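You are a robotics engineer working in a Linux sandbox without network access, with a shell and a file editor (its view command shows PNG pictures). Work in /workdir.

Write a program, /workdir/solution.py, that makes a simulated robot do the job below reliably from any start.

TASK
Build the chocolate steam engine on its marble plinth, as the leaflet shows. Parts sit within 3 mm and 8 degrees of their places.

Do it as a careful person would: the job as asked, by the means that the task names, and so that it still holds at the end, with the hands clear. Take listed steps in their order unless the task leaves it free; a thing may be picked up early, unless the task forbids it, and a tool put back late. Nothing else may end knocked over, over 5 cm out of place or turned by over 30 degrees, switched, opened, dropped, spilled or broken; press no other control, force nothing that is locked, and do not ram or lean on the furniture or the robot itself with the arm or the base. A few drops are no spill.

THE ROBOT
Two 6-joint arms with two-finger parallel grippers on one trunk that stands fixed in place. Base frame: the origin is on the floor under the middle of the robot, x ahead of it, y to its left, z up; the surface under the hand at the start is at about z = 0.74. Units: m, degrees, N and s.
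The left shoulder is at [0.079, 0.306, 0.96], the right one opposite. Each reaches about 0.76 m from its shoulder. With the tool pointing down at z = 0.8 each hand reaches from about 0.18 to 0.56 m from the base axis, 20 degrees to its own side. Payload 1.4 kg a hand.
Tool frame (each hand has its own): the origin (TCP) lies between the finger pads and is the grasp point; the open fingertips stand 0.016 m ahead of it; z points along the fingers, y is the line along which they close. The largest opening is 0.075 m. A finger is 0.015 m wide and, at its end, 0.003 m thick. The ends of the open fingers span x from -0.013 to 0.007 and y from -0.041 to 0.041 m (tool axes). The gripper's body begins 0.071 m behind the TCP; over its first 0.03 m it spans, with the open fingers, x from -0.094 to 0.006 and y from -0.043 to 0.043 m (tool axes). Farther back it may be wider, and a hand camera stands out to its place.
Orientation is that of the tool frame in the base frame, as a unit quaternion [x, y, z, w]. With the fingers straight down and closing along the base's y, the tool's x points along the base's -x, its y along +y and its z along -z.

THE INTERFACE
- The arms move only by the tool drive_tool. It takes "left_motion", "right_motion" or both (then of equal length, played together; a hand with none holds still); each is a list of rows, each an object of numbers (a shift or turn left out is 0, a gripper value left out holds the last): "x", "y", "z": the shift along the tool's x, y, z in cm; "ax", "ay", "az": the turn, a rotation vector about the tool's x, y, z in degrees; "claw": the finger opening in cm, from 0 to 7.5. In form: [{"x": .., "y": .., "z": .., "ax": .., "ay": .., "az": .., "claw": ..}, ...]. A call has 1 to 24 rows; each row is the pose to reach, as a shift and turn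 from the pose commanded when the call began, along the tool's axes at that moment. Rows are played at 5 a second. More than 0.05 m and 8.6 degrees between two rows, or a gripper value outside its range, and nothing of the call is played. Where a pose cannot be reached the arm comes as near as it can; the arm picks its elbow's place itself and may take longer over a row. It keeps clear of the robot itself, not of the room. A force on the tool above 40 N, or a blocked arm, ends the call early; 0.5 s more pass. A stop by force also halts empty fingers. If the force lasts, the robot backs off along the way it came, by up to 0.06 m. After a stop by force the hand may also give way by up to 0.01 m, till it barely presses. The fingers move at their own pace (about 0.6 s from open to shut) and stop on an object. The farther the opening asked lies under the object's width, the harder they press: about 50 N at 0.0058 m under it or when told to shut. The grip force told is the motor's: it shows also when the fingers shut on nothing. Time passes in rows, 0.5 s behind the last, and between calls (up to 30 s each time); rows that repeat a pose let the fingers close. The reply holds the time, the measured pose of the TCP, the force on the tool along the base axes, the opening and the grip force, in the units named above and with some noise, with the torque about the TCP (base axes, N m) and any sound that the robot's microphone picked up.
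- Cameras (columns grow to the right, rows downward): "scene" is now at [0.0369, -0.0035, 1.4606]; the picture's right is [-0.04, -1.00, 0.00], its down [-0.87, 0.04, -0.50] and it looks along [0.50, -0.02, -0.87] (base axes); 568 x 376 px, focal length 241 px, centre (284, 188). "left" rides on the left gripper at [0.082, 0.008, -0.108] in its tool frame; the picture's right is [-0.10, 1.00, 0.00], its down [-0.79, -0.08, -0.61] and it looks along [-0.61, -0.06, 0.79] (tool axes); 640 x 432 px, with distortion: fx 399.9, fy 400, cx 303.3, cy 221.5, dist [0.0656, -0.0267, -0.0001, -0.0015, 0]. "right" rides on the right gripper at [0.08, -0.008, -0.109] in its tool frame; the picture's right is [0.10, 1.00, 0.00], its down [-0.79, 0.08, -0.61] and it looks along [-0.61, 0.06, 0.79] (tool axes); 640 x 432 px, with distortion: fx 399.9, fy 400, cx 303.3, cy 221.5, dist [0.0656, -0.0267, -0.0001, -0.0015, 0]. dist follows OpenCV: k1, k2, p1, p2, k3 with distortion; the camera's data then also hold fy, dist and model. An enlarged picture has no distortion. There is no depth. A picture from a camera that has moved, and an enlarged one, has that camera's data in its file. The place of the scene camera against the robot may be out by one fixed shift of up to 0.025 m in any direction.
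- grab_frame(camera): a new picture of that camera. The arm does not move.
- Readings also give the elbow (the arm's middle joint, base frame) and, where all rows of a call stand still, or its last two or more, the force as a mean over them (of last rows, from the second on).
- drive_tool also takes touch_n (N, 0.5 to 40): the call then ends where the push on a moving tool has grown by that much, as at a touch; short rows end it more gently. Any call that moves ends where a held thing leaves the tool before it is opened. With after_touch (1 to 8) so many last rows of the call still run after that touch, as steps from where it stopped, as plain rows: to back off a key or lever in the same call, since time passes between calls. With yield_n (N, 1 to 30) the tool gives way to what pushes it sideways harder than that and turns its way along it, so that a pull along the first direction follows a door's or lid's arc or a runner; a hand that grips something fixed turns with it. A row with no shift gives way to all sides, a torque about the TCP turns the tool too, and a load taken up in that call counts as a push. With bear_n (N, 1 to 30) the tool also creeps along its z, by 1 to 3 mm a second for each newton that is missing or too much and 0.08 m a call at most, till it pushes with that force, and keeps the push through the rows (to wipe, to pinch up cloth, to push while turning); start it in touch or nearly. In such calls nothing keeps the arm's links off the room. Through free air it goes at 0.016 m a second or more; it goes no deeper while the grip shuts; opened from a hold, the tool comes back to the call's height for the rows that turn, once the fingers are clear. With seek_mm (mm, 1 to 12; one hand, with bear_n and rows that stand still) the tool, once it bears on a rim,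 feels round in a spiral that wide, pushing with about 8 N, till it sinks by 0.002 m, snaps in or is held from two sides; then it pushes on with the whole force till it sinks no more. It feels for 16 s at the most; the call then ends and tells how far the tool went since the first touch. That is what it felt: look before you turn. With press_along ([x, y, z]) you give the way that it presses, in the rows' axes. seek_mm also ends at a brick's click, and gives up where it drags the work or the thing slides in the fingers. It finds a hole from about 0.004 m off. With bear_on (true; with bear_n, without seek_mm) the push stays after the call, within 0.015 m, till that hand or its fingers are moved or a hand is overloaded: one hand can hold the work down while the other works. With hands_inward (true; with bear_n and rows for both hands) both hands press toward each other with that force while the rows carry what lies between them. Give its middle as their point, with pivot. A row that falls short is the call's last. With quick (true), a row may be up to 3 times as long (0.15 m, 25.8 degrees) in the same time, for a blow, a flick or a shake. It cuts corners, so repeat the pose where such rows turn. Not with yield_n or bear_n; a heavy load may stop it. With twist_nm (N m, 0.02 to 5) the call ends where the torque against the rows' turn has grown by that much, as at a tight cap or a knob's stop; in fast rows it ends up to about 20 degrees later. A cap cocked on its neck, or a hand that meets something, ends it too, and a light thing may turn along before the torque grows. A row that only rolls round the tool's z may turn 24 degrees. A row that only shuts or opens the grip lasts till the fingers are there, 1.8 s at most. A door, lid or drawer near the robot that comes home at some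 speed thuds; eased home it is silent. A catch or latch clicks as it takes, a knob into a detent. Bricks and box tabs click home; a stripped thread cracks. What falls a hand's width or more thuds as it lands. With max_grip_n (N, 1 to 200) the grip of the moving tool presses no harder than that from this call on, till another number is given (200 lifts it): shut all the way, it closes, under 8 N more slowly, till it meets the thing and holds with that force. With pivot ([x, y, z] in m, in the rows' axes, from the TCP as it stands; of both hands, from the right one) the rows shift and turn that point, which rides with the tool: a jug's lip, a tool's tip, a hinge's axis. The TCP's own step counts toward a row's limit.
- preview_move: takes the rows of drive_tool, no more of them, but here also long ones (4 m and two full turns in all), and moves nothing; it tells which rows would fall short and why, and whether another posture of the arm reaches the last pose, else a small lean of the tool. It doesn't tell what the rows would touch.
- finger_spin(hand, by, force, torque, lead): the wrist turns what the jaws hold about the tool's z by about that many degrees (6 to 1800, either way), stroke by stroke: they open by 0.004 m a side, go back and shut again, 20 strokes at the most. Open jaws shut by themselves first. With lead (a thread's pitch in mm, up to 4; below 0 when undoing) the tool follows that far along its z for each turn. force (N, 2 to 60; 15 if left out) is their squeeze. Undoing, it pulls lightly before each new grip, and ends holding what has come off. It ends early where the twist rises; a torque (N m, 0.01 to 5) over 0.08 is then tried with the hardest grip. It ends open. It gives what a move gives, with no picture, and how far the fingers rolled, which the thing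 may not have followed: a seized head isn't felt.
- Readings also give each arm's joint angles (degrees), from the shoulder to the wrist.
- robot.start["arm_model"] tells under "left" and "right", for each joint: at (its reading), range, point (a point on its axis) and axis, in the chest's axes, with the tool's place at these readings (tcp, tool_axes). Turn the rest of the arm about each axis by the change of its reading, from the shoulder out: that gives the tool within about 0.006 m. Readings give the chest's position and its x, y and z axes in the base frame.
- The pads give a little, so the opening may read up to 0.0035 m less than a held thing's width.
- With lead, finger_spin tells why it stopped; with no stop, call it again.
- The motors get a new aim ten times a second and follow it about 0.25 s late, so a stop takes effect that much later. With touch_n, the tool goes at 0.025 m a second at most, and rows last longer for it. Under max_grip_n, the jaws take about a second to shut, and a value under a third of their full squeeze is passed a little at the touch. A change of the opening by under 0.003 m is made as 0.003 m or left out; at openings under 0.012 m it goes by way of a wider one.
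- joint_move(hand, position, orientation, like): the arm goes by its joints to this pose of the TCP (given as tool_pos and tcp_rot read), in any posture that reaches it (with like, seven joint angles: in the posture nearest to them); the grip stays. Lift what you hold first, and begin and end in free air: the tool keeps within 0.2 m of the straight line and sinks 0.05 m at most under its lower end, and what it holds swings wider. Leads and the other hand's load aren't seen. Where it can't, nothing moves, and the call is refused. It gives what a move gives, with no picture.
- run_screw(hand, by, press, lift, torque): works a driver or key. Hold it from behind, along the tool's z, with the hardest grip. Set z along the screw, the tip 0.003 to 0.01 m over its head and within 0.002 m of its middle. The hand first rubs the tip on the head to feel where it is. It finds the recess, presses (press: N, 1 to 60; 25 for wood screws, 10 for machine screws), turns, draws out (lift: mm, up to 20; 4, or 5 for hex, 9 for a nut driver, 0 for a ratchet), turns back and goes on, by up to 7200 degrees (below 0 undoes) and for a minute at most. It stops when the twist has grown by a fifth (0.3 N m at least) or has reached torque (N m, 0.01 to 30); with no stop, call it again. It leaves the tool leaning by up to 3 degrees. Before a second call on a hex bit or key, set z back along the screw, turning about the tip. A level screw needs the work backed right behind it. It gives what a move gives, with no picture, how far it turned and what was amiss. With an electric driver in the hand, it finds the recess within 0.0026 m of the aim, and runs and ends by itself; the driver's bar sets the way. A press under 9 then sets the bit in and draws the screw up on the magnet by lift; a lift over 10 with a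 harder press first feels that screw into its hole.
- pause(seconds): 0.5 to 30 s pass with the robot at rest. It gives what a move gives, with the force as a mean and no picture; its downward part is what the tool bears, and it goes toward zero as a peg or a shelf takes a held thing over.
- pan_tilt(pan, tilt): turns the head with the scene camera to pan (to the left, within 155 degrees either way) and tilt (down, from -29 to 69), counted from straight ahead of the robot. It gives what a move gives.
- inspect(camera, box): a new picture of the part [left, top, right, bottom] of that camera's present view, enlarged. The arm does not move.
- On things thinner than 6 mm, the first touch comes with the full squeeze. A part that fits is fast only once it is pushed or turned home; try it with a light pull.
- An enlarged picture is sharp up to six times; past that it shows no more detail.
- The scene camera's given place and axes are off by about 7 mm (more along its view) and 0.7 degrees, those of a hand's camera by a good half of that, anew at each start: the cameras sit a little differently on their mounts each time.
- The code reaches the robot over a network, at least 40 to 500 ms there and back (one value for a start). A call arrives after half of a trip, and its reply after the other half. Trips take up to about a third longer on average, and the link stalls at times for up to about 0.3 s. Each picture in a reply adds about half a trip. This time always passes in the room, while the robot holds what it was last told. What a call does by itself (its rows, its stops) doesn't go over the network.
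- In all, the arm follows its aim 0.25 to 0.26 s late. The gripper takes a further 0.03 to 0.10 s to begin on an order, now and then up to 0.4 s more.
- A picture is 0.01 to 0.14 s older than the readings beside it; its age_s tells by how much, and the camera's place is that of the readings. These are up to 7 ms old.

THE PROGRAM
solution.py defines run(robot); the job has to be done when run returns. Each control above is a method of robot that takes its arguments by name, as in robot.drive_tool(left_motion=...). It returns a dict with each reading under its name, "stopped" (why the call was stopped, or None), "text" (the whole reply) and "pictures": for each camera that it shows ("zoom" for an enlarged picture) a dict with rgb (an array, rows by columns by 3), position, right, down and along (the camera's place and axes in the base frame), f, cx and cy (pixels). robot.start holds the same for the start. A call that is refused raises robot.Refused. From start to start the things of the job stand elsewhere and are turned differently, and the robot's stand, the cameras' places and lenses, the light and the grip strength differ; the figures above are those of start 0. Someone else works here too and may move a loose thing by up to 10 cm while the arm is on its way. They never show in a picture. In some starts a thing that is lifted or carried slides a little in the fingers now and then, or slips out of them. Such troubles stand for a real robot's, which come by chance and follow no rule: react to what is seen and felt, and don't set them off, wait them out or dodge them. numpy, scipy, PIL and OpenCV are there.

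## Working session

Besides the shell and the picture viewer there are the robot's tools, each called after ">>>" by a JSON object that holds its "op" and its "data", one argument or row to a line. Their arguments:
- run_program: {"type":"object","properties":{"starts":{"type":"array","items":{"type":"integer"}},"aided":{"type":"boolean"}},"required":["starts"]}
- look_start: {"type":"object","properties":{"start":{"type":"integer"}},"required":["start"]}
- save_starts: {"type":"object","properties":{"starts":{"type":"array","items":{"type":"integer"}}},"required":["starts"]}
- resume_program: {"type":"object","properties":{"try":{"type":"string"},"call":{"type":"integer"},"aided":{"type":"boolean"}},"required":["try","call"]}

Start 0 reads:
t: 0.0
left_tool_pos: [0.3034, 0.3854, 0.9624]
left_tcp_rot: [0.0, 1.0, 0.005, -0.004]
left_ft_force: [0.1, 1.3, -1.0]
left_wrist_torque: [-0.01, 0.04, 0.0]
left_finger_gap: 0.075
left_grasp_force: 0.0
left_joint angles: [-16.2, 6.3, 0.0, 102.0, 71.9, 90.7, -16.2]
left_elbow: [0.107, 0.314, 1.2221]
right_tool_pos: [0.3136, -0.2392, 1.0252]
right_tcp_rot: [0.001, 1.0, 0.003, -0.002]
right_ft_force: [-0.6, 0.6, -0.7]
right_wrist_torque: [-0.02, -0.02, -0.01]
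right_finger_gap: 0.075
right_grasp_force: 0.1
right_joint angles: [11.4, 7.8, 0.0, 86.0, 86.4, 89.7, 11.4]
right_elbow: [0.1151, -0.2889, 1.2221]
chest position: [0.0, -0.0002, 0.9599]
chest axes: [[1.0, 0.0, 0.0], [0.0, 1.0, 0.0], [0.0, 0.0, 1.0]]
head pan, tilt: [-2.4, 60.2]
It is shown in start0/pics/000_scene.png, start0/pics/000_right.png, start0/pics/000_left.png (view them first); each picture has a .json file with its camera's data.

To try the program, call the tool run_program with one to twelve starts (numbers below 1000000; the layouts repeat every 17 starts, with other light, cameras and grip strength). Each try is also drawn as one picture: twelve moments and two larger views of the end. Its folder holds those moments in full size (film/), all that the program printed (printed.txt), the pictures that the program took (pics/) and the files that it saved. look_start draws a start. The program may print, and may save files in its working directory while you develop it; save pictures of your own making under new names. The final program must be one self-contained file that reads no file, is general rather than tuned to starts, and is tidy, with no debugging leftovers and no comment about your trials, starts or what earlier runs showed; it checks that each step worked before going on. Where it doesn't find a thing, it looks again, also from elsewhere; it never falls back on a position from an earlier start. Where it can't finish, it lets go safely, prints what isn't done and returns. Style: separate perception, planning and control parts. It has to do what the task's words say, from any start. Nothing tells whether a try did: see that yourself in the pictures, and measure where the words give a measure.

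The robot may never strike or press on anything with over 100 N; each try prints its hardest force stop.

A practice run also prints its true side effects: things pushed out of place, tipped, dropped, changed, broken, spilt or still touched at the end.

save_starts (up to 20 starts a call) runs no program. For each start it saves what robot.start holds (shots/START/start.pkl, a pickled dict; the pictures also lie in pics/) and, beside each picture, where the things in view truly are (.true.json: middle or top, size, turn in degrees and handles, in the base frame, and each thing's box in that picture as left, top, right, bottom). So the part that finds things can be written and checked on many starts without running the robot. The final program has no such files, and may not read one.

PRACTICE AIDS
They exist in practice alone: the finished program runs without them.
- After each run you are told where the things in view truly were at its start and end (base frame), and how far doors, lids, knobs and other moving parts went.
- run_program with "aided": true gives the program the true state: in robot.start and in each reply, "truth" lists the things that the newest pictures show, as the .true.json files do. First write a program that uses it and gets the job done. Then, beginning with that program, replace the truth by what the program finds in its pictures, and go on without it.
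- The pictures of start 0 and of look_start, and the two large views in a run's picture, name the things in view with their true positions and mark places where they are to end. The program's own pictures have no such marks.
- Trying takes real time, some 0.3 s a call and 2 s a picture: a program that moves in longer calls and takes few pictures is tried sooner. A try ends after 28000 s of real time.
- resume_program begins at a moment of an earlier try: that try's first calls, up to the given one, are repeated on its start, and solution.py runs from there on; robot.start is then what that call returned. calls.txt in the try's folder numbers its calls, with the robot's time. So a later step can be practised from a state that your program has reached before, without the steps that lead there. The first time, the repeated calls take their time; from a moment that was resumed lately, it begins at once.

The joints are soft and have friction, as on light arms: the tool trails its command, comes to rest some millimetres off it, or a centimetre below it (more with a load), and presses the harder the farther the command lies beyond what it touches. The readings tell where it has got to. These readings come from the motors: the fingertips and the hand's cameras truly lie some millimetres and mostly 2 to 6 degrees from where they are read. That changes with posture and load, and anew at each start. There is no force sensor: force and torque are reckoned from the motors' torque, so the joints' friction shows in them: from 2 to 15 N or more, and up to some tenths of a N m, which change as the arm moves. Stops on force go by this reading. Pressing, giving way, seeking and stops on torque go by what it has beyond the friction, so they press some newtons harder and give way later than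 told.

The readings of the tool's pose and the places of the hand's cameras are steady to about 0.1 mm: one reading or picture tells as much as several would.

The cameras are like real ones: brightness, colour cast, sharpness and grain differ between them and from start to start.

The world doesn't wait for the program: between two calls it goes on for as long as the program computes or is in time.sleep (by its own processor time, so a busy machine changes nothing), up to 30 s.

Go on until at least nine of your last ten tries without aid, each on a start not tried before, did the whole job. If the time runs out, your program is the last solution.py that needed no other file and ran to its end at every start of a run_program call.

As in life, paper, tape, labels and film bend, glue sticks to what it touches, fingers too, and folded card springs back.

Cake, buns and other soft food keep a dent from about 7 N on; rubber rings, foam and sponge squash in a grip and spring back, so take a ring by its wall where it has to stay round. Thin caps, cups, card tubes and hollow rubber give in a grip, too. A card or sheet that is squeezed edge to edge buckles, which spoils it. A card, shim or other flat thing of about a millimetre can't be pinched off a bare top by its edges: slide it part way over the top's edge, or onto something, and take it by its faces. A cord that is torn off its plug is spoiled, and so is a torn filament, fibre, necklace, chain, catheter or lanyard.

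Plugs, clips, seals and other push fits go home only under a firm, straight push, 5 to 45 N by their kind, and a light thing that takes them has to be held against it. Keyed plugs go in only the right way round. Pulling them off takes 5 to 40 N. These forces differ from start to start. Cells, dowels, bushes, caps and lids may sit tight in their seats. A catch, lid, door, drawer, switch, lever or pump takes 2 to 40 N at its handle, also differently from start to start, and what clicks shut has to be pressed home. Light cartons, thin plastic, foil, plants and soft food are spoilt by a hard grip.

```bash
cd /workdir; ls -laR . | head -50; cat start0/pics/*.json; nproc; free -g; python3 -V
```

```text
.:
total 16
drwxr-xr-x  4 agent agent 4096 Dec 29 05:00 .
drwxr-xr-x 22 root  root  4096 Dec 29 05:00 ..
drwxr-xr-x  2 agent agent 4096 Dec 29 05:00 pics
drwxr-xr-x  3 agent agent 4096 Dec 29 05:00 start0

./pics:
total 8
drwxr-xr-x 2 agent agent 4096 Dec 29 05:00 .
drwxr-xr-x 4 agent agent 4096 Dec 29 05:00 ..

./start0:
total 12
drwxr-xr-x 3 agent agent 4096 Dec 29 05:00 .
drwxr-xr-x 4 agent agent 4096 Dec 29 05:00 ..
drwxr-xr-x 2 agent agent 4096 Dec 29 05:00 pics

./start0/pics:
total 1156
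drwxr-xr-x 2 agent agent   4096 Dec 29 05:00 .
drwxr-xr-x 3 agent agent   4096 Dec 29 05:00 ..
-rw-r--r-- 1 agent agent    277 Jan  1  1970 000_left.json
-rw-r--r-- 1 agent agent 397828 Jan  1  1970 000_left.png
-rw-r--r-- 1 agent agent    278 Jan  1  1970 000_right.json
-rw-r--r-- 1 agent agent 402444 Jan  1  1970 000_right.png
-rw-r--r-- 1 agent agent    198 Jan  1  1970 000_scene.json
-rw-r--r-- 1 agent agent 353292 Jan  1  1970 000_scene.png
{"position": [0.2216, 0.3935, 1.0701], "right": [0.0994, 0.995, 0.0101], "down": [0.7905, -0.0852, 0.6065], "along": [0.6044, -0.0523, -0.795], "f": 399.9, "cx": 303.3, "cy": 221.5, "fy": 400.0, "dist": [0.0656, -0.0267, -0.0001, -0.0015, 0], "model": "radial", "age_s": 0.094}{"position": [0.2339, -0.2475, 1.1351], "right": [-0.0955, 0.9954, 0.005], "down": [0.7889, 0.0727, 0.6102], "along": [0.6071, 0.0621, -0.7922], "f": 399.9, "cx": 303.3, "cy": 221.5, "fy": 400.0, "dist": [0.0656, -0.0267, -0.0001, -0.0015, 0], "model": "radial", "age_s": 0.103}{"position": [0.0369, -0.0035, 1.4606], "right": [-0.0415, -0.9991, 0.0], "down": [-0.8667, 0.036, -0.4974], "along": [0.497, -0.0207, -0.8675], "f": 240.9, "cx": 284.0, "cy": 188.0, "age_s": 0.112}2
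               total        used        free      shared  buff/cache   available
Mem:               3           0           3           0           0           3
Swap:              0           0           0
Python 3.13.15
```

View /workdir/start0/pics/000_scene.png

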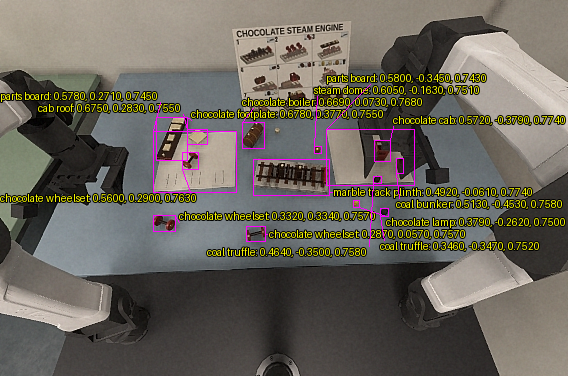

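View /workdir/start0/pics/000_right.png

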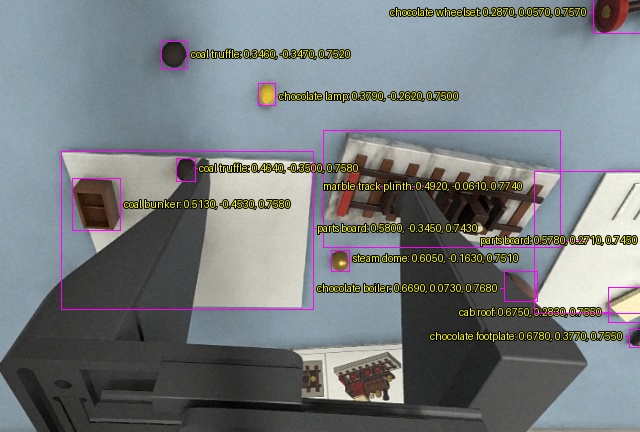

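View /workdir/start0/pics/000_left.png

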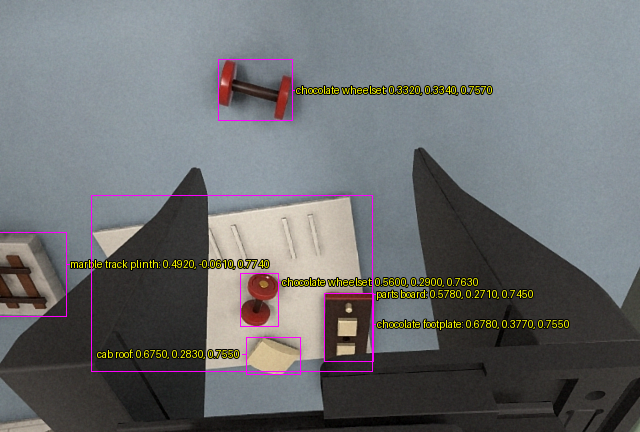

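>>> {"op": "save_starts", "data": {
  "starts": [0,1,2,3,4,5,6,7,8,9,10,11,12,13,14,15,16]
}}

```text
shots/0: start.pkl, pics/000_scene.true.json, pics/000_right.true.json, pics/000_left.true.json
shots/1: start.pkl, pics/000_scene.true.json, pics/000_right.true.json, pics/000_left.true.json
shots/2: start.pkl, pics/000_scene.true.json, pics/000_right.true.json, pics/000_left.true.json
shots/3: start.pkl, pics/000_scene.true.json, pics/000_right.true.json, pics/000_left.true.json
shots/4: start.pkl, pics/000_scene.true.json, pics/000_right.true.json, pics/000_left.true.json
shots/5: start.pkl, pics/000_scene.true.json, pics/000_right.true.json, pics/000_left.true.json
shots/6: start.pkl, pics/000_scene.true.json, pics/000_right.true.json, pics/000_left.true.json
shots/7: start.pkl, pics/000_scene.true.json, pics/000_right.true.json, pics/000_left.true.json
shots/8: start.pkl, pics/000_scene.true.json, pics/000_right.true.json, pics/000_left.true.json
shots/9: start.pkl, pics/000_scene.true.json, pics/000_right.true.json, pics/000_left.true.json
shots/10: start.pkl, pics/000_scene.true.json, pics/000_right.true.json, pics/000_left.true.json
shots/11: start.pkl, pics/000_scene.true.json, pics/000_right.true.json, pics/000_left.true.json
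shots/12: start.pkl, pics/000_scene.true.json, pics/000_right.true.json, pics/000_left.true.json
shots/13: start.pkl, pics/000_scene.true.json, pics/000_right.true.json, pics/000_left.true.json
shots/14: start.pkl, pics/000_scene.true.json, pics/000_right.true.json, pics/000_left.true.json
shots/15: start.pkl, pics/000_scene.true.json, pics/000_right.true.json, pics/000_left.true.json
shots/16: start.pkl, pics/000_scene.true.json, pics/000_right.true.json, pics/000_left.true.json
```

>>> {"op": "look_start", "data": {
  "start": 1
}}

```text
t: 0.0
left_tool_pos: [0.2726, 0.4483, 1.0111]
left_tcp_rot: [-0.001, 1.0, 0.007, 0.001]
left_ft_force: [0.6, -0.2, 0.8]
left_wrist_torque: [0.02, -0.01, -0.03]
left_finger_gap: 0.075
left_grasp_force: 0.1
left_joint angles: [-29.6, 5.1, 0.0, 92.2, 82.2, 90.7, -29.6]
left_elbow: [0.0981, 0.3211, 1.2229]
right_tool_pos: [0.3057, -0.1317, 0.9642]
right_tcp_rot: [-0.002, 1.0, 0.002, -0.002]
right_ft_force: [-0.3, 0.0, 0.2]
right_wrist_torque: [-0.02, -0.01, 0.0]
right_finger_gap: 0.075
right_grasp_force: 0.0
right_joint angles: [30.1, 13.9, 0.0, 92.5, 73.6, 89.7, 29.9]
right_elbow: [0.132, -0.258, 1.2159]
chest position: [0.0001, 0.0001, 0.9599]
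chest axes: [[1.0, 0.0, 0.0], [0.0, 1.0, 0.0], [0.0, 0.0, 1.0]]
head pan, tilt: [-1.6, 60.8]
pictures: runs/002_start1/pics/000_scene.png, runs/002_start1/pics/000_right.png, runs/002_start1/pics/000_left.png
```

```bash
cd /workdir; ls -R shots/0 runs; cat shots/0/pics/000_scene.true.json; echo; python3 -c "
import pickle
d=pickle.load(open('shots/0/start.pkl','rb'))
for k,v in d.items():
    if k!='pictures': print(k,':',v)
for k,v in d['pictures'].items(): print(k,{a:(b if a!='rgb' else b.shape) for a,b in v.items()})
"; pip list 2>/dev/null
```

```text
runs:
002_start1

runs/002_start1:
pics

runs/002_start1/pics:
000_left.json
000_left.png
000_right.json
000_right.png
000_scene.json
000_scene.png

shots/0:
pics
start.pkl

shots/0/pics:
000_left.json
000_left.png
000_left.true.json
000_right.json
000_right.png
000_right.true.json
000_scene.json
000_scene.png
000_scene.true.json
{"time_s": 0.0, "things": [{"name": "marble track plinth", "centre": [0.492, -0.061, 0.774], "size": [0.25, 0.11, 0.069], "yaw": -99.0, "tilt": 0, "foot_top_z": [0.74, 0.809], "box": [253, 159, 329, 195]}, {"name": "chocolate wheelset", "centre": [0.56, 0.29, 0.763], "size": [0.034, 0.051, 0.034], "yaw": -113.0, "tilt": 0, "foot_top_z": [0.746, 0.78], "box": [182, 152, 198, 169]}, {"name": "chocolate wheelset", "centre": [0.287, 0.057, 0.757], "size": [0.034, 0.051, 0.034], "yaw": -167.0, "tilt": 0, "foot_top_z": [0.74, 0.774], "box": [246, 226, 265, 241]}, {"name": "chocolate wheelset", "centre": [0.332, 0.334, 0.757], "size": [0.034, 0.051, 0.034], "yaw": -22.0, "tilt": 76, "foot_top_z": [0.736, 0.778], "box": [153, 215, 175, 231]}, {"name": "chocolate footplate", "centre": [0.678, 0.377, 0.755], "size": [0.202, 0.054, 0.018], "yaw": -7.0, "tilt": 0, "foot_top_z": [0.746, 0.764], "box": [156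, 117, 187, 160]}, {"name": "chocolate boiler", "centre": [0.669, 0.073, 0.768], "size": [0.092, 0.042, 0.057], "yaw": 153.0, "tilt": 0, "foot_top_z": [0.74, 0.797], "box": [242, 122, 264, 148]}, {"name": "steam dome", "centre": [0.605, -0.163, 0.751], "size": [0.023, 0.023, 0.022], "yaw": 129.0, "tilt": 0, "foot_top_z": [0.74, 0.762], "box": [314, 146, 321, 153]}, {"name": "chocolate lamp", "centre": [0.379, -0.262, 0.75], "size": [0.016, 0.016, 0.021], "yaw": 96.0, "tilt": 0, "foot_top_z": [0.74, 0.761], "box": [353, 200, 359, 207]}, {"name": "chocolate cab", "centre": [0.572, -0.379, 0.774], "size": [0.042, 0.048, 0.056], "yaw": 86.0, "tilt": 0, "foot_top_z": [0.746, 0.802], "box": [374, 140, 390, 161]}, {"name": "cab roof", "centre": [0.675, 0.283, 0.755], "size": [0.048, 0.054, 0.018], "yaw": 143.0, "tilt": 0, "foot_top_z": [0.746, 0.764], "box": [187, 129, 207, 144]}, {"name": "coal bunker", "centre": [0.513, -0.453, 0.758], "size": [0.032, 0.053, 0.024], "yaw": -93.0, "tilt": 0, "foot_top_z": [0.746, 0.77], "box": [396, 158, 403, 173]}, {"name": "coal truffle", "centre": [0.346, -0.347, 0.752], "size": [0.02, 0.02, 0.024], "yaw": 6.0, "tilt": 0, "foot_top_z": [0.74, 0.764], "box": [380, 208, 388, 216]}, {"name": "coal truffle", "centre": [0.464, -0.35, 0.758], "size": [0.02, 0.02, 0.024], "yaw": -68.0, "tilt": 0, "foot_top_z": [0.746, 0.77], "box": [373, 176, 381, 183]}, {"name": "parts board", "centre": [0.578, 0.271, 0.745], "size": [0.27, 0.25, 0.01], "yaw": -88.0, "tilt": 0, "foot_top_z": [0.74, 0.749], "box": [153, 131, 236, 192]}, {"name": "parts board", "centre": [0.58, -0.345, 0.743], "size": [0.27, 0.25, 0.006], "yaw": -90.0, "tilt": 0, "foot_top_z": [0.74, 0.746], "box": [326, 129, 414, 185]}]}
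stopped : None
text : t: 0.0
left_tool_pos: [0.3034, 0.3854, 0.9624]
left_tcp_rot: [0.0, 1.0, 0.005, -0.004]
left_ft_force: [0.1, 1.3, -1.0]
left_wrist_torque: [-0.01, 0.04, 0.0]
left_finger_gap: 0.075
left_grasp_force: 0.0
left_joint angles: [-16.2, 6.3, 0.0, 102.0, 71.9, 90.7, -16.2]
left_elbow: [0.107, 0.314, 1.2221]
right_tool_pos: [0.3136, -0.2392, 1.0252]
right_tcp_rot: [0.001, 1.0, 0.003, -0.002]
right_ft_force: [-0.6, 0.6, -0.7]
right_wrist_torque: [-0.02, -0.02, -0.01]
right_finger_gap: 0.075
right_grasp_force: 0.1
right_joint angles: [11.4, 7.8, 0.0, 86.0, 86.4, 89.7, 11.4]
right_elbow: [0.1151, -0.2889, 1.2221]
chest position: [0.0, -0.0002, 0.9599]
chest axes: [[1.0, 0.0, 0.0], [0.0, 1.0, 0.0], [0.0, 0.0, 1.0]]
head pan, tilt: [-2.4, 60.2]
t : 0.0
left_tool_pos : [0.3034, 0.3854, 0.9624]
left_tcp_rot : [0.0, 1.0, 0.005, -0.004]
left_ft_force : [0.1, 1.3, -1.0]
left_wrist_torque : [-0.01, 0.04, 0.0]
left_finger_gap : 0.075
left_grasp_force : 0.0
left_joint angles : [-16.2, 6.3, 0.0, 102.0, 71.9, 90.7, -16.2]
left_elbow : [0.107, 0.314, 1.2221]
right_tool_pos : [0.3136, -0.2392, 1.0252]
right_tcp_rot : [0.001, 1.0, 0.003, -0.002]
right_ft_force : [-0.6, 0.6, -0.7]
right_wrist_torque : [-0.02, -0.02, -0.01]
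right_finger_gap : 0.075
right_grasp_force : 0.1
right_joint angles : [11.4, 7.8, 0.0, 86.0, 86.4, 89.7, 11.4]
right_elbow : [0.1151, -0.2889, 1.2221]
chest position : [0.0, -0.0002, 0.9599]
chest axes : [[1.0, 0.0, 0.0], [0.0, 1.0, 0.0], [0.0, 0.0, 1.0]]
head pan, tilt : [-2.4, 60.2]
arm_model : {'left': {'at': [-16.16, 6.31, 0.0, 101.98, 71.89, 90.71, -16.2], 'range': [[-148.0, 173.0], [-88.0, 118.0], [0.0, 0.0], [2.0, 175.0], [-88.0, 88.0], [2.0, 178.0], [-118.0, 118.0]], 'point': [[0.06, 0.3, -0.0409], [0.0792, 0.3055, 0.0], [0.0792, 0.3055, 0.0], [0.1071, 0.3136, 0.2624], [0.3486, 0.3836, 0.2425], [0.3863, 0.3946, 0.1684], [0.3482, 0.384, 0.1332]], 'axis': [[0.0, 0.0, -1.0], [-0.2783, 0.9605, 0.0], [0.0, 0.0, 0.0], [-0.2783, 0.9605, 0.0], [-0.2783, 0.9605, 0.0], [0.9605, 0.2783, -0.0031], [0.0064, -0.0111, 0.9999]], 'slides': [False, False, False, False, False, False, False], 'tcp': [0.3033, 0.3854, 0.0025], 'tool_axes': [[-1.0, 0.0006, 0.0064], [0.0007, 0.9999, 0.0111], [-0.0064, 0.0111, -0.9999]]}, 'right': {'at': [11.37, 7.75, 0.0, 86.02, 86.35, 89.7, 11.42], 'range': [[-148.0, 173.0], [-88.0, 118.0], [0.0, 0.0], [2.0, 175.0], [-88.0, 88.0], [2.0, 178.0], [-118.0, 118.0]], 'point': [[0.06, -0.3, -0.0409], [0.0796, -0.296, 0.0], [0.0796, -0.296, 0.0], [0.1145, -0.289, 0.2616], [0.3581, -0.2401, 0.3053], [0.3966, -0.2323, 0.2313], [0.3578, -0.2399, 0.196]], 'axis': [[0.0, 0.0, 1.0], [-0.1971, 0.9804, 0.0], [0.0, 0.0, 0.0], [-0.1971, 0.9804, 0.0], [-0.1971, 0.9804, 0.0], [-0.9804, -0.1971, 0.0022], [-0.0032, 0.0048, -1.0]], 'slides': [False, False, False, False, False, False, False], 'tcp': [0.3134, -0.2393, 0.0652], 'tool_axes': [[-1.0, 0.0009, 0.0032], [0.0009, 1.0, 0.0048], [-0.0032, 0.0048, -1.0]]}}
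scene {'position': array([ 0.0369, -0.0035,  1.4606]), 'right': array([-0.0415, -0.9991,  0.    ]), 'down': array([-0.8667,  0.036 , -0.4974]), 'along': array([ 0.497 , -0.0207, -0.8675]), 'f': 240.9, 'cx': 284.0, 'cy': 188.0, 'age_s': 0.112, 'rgb': (376, 568, 3)}
right {'position': array([ 0.2339, -0.2475,  1.1351]), 'right': array([-0.0955,  0.9954,  0.005 ]), 'down': array([0.7889, 0.0727, 0.6102]), 'along': array([ 0.6071,  0.0621, -0.7922]), 'f': 399.9, 'cx': 303.3, 'cy': 221.5, 'fy': 400.0, 'dist': array([ 0.0656, -0.0267, -0.0001, -0.0015,  0.    ]), 'model': 'radial', 'age_s': 0.103, 'rgb': (432, 640, 3)}
left {'position': array([0.2216, 0.3935, 1.0701]), 'right': array([0.0994, 0.995 , 0.0101]), 'down': array([ 0.7905, -0.0852,  0.6065]), 'along': array([ 0.6044, -0.0523, -0.795 ]), 'f': 399.9, 'cx': 303.3, 'cy': 221.5, 'fy': 400.0, 'dist': array([ 0.0656, -0.0267, -0.0001, -0.0015,  0.    ]), 'model': 'radial', 'age_s': 0.094, 'rgb': (432, 640, 3)}
```

View /workdir/runs/002_start1/pics/000_scene.png

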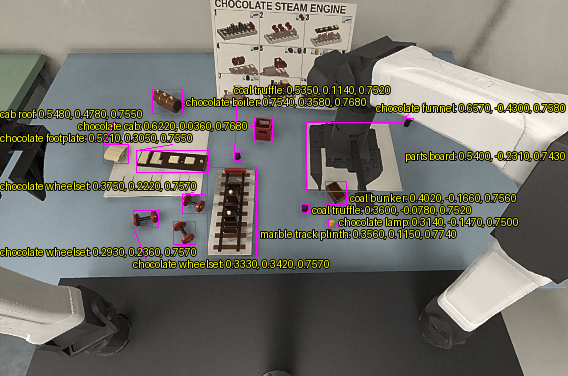

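>>> {"op": "run_program", "data": {
  "starts": [0],
  "aided": true
}}

```text
start 0: the program ran to its end; ended at 2 s after 8 calls; force stops 0; side effects: none; picture: runs/003_start0/film.png
truly, at the start (base frame, m): marble track plinth middle [0.492, -0.061, 0.774], turned -99.0 degrees; chocolate wheelset middle [0.56, 0.29, 0.763], turned -113.0 degrees; chocolate wheelset middle [0.287, 0.057, 0.757], turned -167.0 degrees; chocolate wheelset middle [0.332, 0.334, 0.757], turned -22.0 degrees; chocolate footplate middle [0.678, 0.377, 0.755], turned -7.0 degrees; chocolate boiler middle [0.669, 0.073, 0.768], turned 153.0 degrees; steam dome middle [0.605, -0.163, 0.751], turned 129.0 degrees; chocolate lamp middle [0.379, -0.262, 0.75], turned 96.0 degrees; chocolate cab middle [0.572, -0.379, 0.774], turned 86.0 degrees; cab roof middle [0.675, 0.283, 0.755], turned 143.0 degrees; coal bunker middle [0.513, -0.453, 0.758], turned -93.0 degrees; coal truffle middle [0.346, -0.347, 0.752], turned 6.0 degrees; coal truffle middle [0.464, -0.35, 0.758], turned -68.0 degrees; parts board middle [0.578, 0.271, 0.745], turned -88.0 degrees; parts board middle [0.58, -0.345, 0.743], turned -90.0 degrees
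truly, at the end (base frame, m): marble track plinth middle [0.492, -0.061, 0.774], turned -99.0 degrees; chocolate wheelset middle [0.56, 0.29, 0.763], turned -113.0 degrees; chocolate wheelset middle [0.287, 0.057, 0.757], turned -167.0 degrees; chocolate wheelset middle [0.332, 0.334, 0.757], turned -22.0 degrees; chocolate footplate middle [0.678, 0.377, 0.755], turned -7.0 degrees; chocolate boiler middle [0.669, 0.073, 0.768], turned 153.0 degrees; steam dome middle [0.605, -0.163, 0.751], turned 129.0 degrees; chocolate lamp middle [0.379, -0.262, 0.75], turned 96.0 degrees; chocolate cab middle [0.572, -0.379, 0.774], turned 86.0 degrees; cab roof middle [0.675, 0.283, 0.755], turned 143.0 degrees; coal bunker middle [0.513, -0.453, 0.758], turned -93.0 degrees; coal truffle middle [0.346, -0.347, 0.752], turned 6.0 degrees; coal truffle middle [0.464, -0.35, 0.758], turned -68.0 degrees; parts board middle [0.578, 0.271, 0.745], turned -88.0 degrees; parts board middle [0.58, -0.345, 0.743], turned -90.0 degrees
, 3)}
a 4.18 times; it has an f, cx and cy of its own {'position': array([ 0.0369, -0.0035,  1.4606]), 'right': array([-0.0415, -0.9991,  0.    ]), 'down': array([-0.8667,  0.036 , -0.4974]), 'along': array([ 0.497 , -0.0207, -0.8675]), 'f': 1006.5, 'cx': -127.5, 'cy': 242.3, 'age_s': 0.099, 'rgb': (376, 568, 3)}
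[{'name': 'marble track plinth', 'centre': [0.492, -0.061, 0.774], 'size': [0.25, 0.11, 0.069], 'yaw': -99.0, 'tilt': 0, 'foot_top_z': [0.74, 0.809]}, {'name': 'chocolate wheelset', 'centre': [0.56, 0.29, 0.763], 'size': [0.034, 0.051, 0.034], 'yaw': -113.0, 'tilt': 0, 'foot_top_z': [0.746, 0.78]}, {'name': 'chocolate wheelset', 'centre': [0.287, 0.057, 0.757], 'size': [0.034, 0.051, 0.034], 'yaw': -167.0, 'tilt': 0, 'foot_top_z': [0.74, 0.774]}, {'name': 'chocolate wheelset', 'centre': [0.332, 0.334, 0.757], 'size': [0.034, 0.051, 0.034], 'yaw': -22.0, 'tilt': 76, 'foot_top_z': [0.736, 0.778]}, {'name': 'chocolate footplate', 'centre': [0.678, 0.377, 0.755], 'size': [0.202, 0.054, 0.018], 'yaw': -7.0, 'tilt': 0, 'foot_top_z': [0.746, 0.764]}, {'name': 'chocolate boiler', 'centre': [0.669, 0.073, 0.768], 'size': [0.092, 0.042, 0.057], 'yaw': 153.0, 'tilt': 0, 'foot_top_z': [0.74, 0.797]}, {'name': 'steam dome', 'centre': [0.605, -0.163, 0.751], 'size': [0.023, 0.023, 0.022], 'yaw': 129.0, 'tilt': 0, 'foot_top_z': [0.74, 0.762]}, {'name': 'chocolate lamp', 'centre': [0.379, -0.262, 0.75], 'size': [0.016, 0.016, 0.021], 'yaw': 96.0, 'tilt': 0, 'foot_top_z': [0.74, 0.761]}, {'name': 'chocolate cab', 'centre': [0.572, -0.379, 0.774], 'size': [0.042, 0.048, 0.056], 'yaw': 86.0, 'tilt': 0, 'foot_top_z': [0.746, 0.802]}, {'name': 'cab roof', 'centre': [0.675, 0.283, 0.755], 'size': [0.048, 0.054, 0.018], 'yaw': 143.0, 'tilt': 0, 'foot_top_z': [0.746, 0.764]}, {'name': 'coal bunker', 'centre': [0.513, -0.453, 0.758], 'size': [0.032, 0.053, 0.024], 'yaw': -93.0, 'tilt': 0, 'foot_top_z': [0.746, 0.77]}, {'name': 'coal truffle', 'centre': [0.346, -0.347, 0.752], 'size': [0.02, 0.02, 0.024], 'yaw': 6.0, 'tilt': 0, 'foot_top_z': [0.74, 0.764]}, {'name': 'coal truffle', 'centre': [0.464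, -0.35, 0.758], 'size': [0.02, 0.02, 0.024], 'yaw': -68.0, 'tilt': 0, 'foot_top_z': [0.746, 0.77]}, {'name': 'parts board', 'centre': [0.578, 0.271, 0.745], 'size': [0.27, 0.25, 0.01], 'yaw': -88.0, 'tilt': 0, 'foot_top_z': [0.74, 0.749]}, {'name': 'parts board', 'centre': [0.58, -0.345, 0.743], 'size': [0.27, 0.25, 0.006], 'yaw': -90.0, 'tilt': 0, 'foot_top_z': [0.74, 0.746]}]
```

```bash
cd /workdir; ls -R runs/003_start0; cat runs/003_start0/calls.txt; head -c 1500 runs/003_start0/printed.txt
```

```text
runs/003_start0:
calls.txt
film
film.png
pics
printed.txt
solution.py

runs/003_start0/film:
00_0s.png
01_0s.png
02_0s.png
03_0s.png
04_0s.png
05_0s.png
06_2s.png
07_2s.png
08_2s.png
09_2s.png
10_2s.png
11_2s.png

runs/003_start0/pics:
000_left.json
000_left.png
000_right.json
000_right.png
000_scene.json
000_scene.png
001_zoom.json
001_zoom.png
002_zoom.json
002_zoom.png
003_zoom.json
003_zoom.png
004_zoom.json
004_zoom.png
005_zoom.json
005_zoom.png
006_zoom.json
006_zoom.png
007_zoom.json
007_zoom.png
008_zoom.json
008_zoom.png
1 0.1 s inspect
2 0.3 s inspect
3 0.5 s inspect
4 0.7 s inspect
5 0.9 s inspect
6 1.1 s inspect
7 1.3 s inspect
8 1.5 s inspect
a 4.18 times; it has an f, cx and cy of its own {'position': array([ 0.0369, -0.0035,  1.4606]), 'right': array([-0.0415, -0.9991,  0.    ]), 'down': array([-0.8667,  0.036 , -0.4974]), 'along': array([ 0.497 , -0.0207, -0.8675]), 'f': 1006.5, 'cx': 246.4, 'cy': 722.8, 'age_s': 0.095, 'rgb': (376, 568, 3)}
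a 8.17 times; it has an f, cx and cy of its own {'position': array([ 0.0369, -0.0035,  1.4606]), 'right': array([-0.0415, -0.9991,  0.    ]), 'down': array([-0.8667,  0.036 , -0.4974]), 'along': array([ 0.497 , -0.0207, -0.8675]), 'f': 1969.3, 'cx': 463.8, 'cy': 1373.2, 'age_s': 0.095, 'rgb': (376, 568, 3)}
a 8.17 times; it has an f, cx and cy of its own {'position': array([ 0.0369, -0.0035,  1.4606]), 'right': array([-0.0415, -0.9991,  0.    ]), 'down': array([-0.8667,  0.036 , -0.4974]), 'along': array([ 0.497 , -0.0207, -0.8675]), 'f': 1969.3, 'cx': -43.0, 'cy': 1373.2, 'age_s': 0.085, 'rgb': (376, 568, 3)}
a 8.17 times; it has an f, cx and cy of its own {'position': array([ 0.0369, -0.0035,  1.4606]), 'right': array([-0.0415, -0.9991,  0.    ]), 'down': array([-0.8667,  0.036 , -0.4974]), 'along': array([ 0.497 , -0.0207, -0.8675]), 'f': 1969.3, 'cx': 463.8, 'cy': 1046.3, 'age_s': 0.109, 'rgb': (376, 568, 3)}
a 8.17 times; it has an f, cx and cy of its own {'position': array([ 0.0369, -0.0035,  1.4606]), 'right': array([-0.0415, -0.9991,  0.    ]), 'down': array([-0.8667,  0.036 , -0.4974]), 'along': array([ 0.497 , -0.0207, -0.8675]), 'f': 1969.3, 'cx': -43.0, 'cy': 10
```

View /workdir/runs/003_start0/film.png

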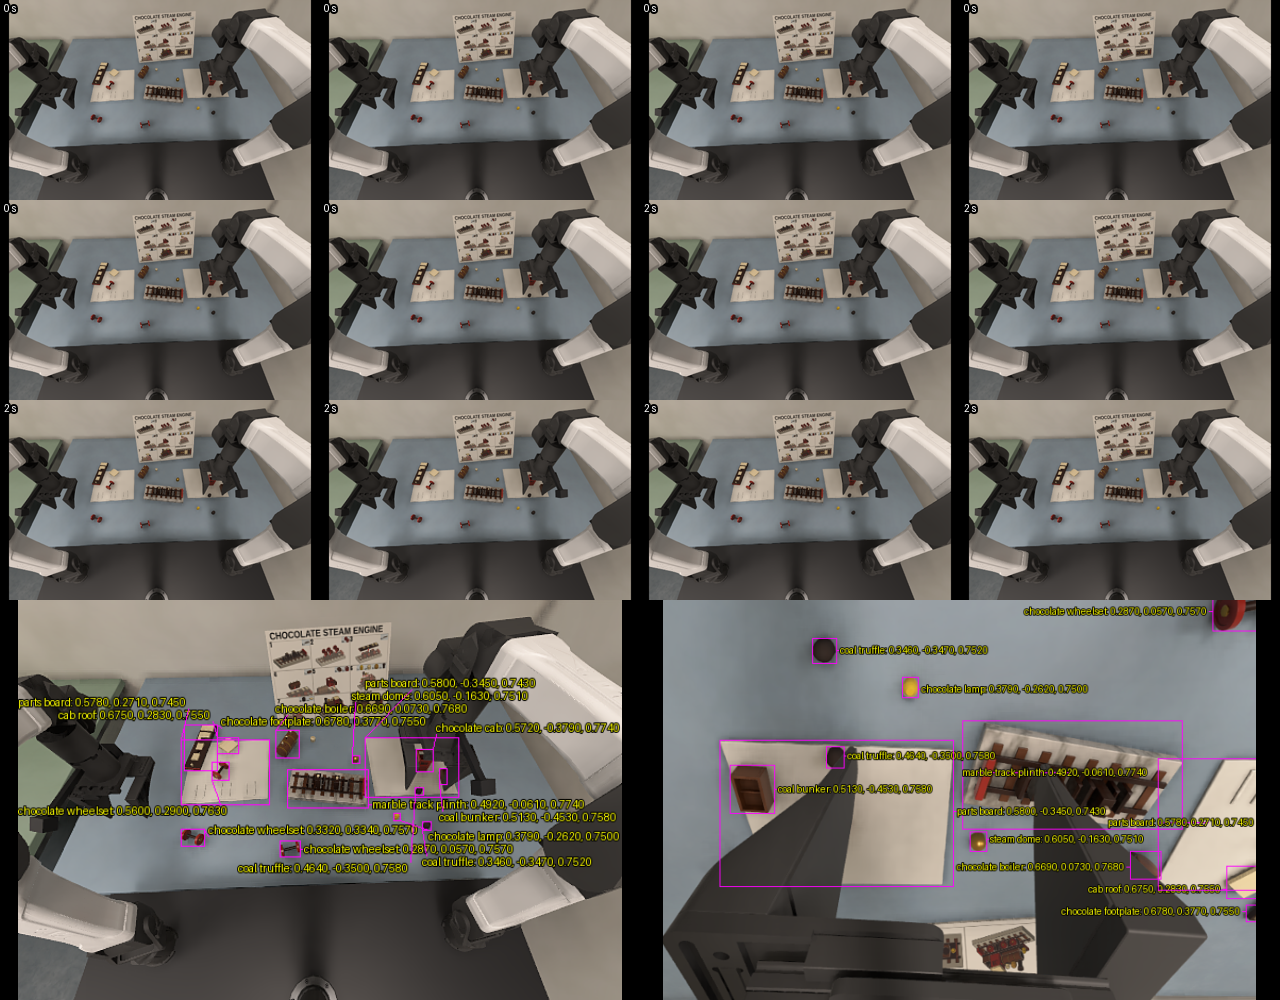

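```bash
cd /workdir; mkdir -p tmp; cat > mont.py <<'E'
import sys
from PIL import Image
def mont(out, files, cols, scale=1.0):
    ims=[Image.open(f).convert('RGB') for f in files]
    ims=[i.resize((int(i.width*scale),int(i.height*scale)),Image.LANCZOS) for i in ims]
    w=max(i.width for i in ims);h=max(i.height for i in ims)
    rows=(len(ims)+cols-1)//cols
    M=Image.new('RGB',(w*cols,h*rows))
    for k,i in enumerate(ims): M.paste(i,((k%cols)*w,(k//cols)*h))
    M.save(out)
if __name__=='__main__':
    mont(sys.argv[1],sys.argv[4:],int(sys.argv[2]),float(sys.argv[3]))
E
P=runs/003_start0/pics; python3 mont.py tmp/a.png 2 1.4 $P/00[2-5]_zoom.png; python3 mont.py tmp/b.png 2 1.4 $P/00[1678]_zoom.png
```

```text
(no output)
```

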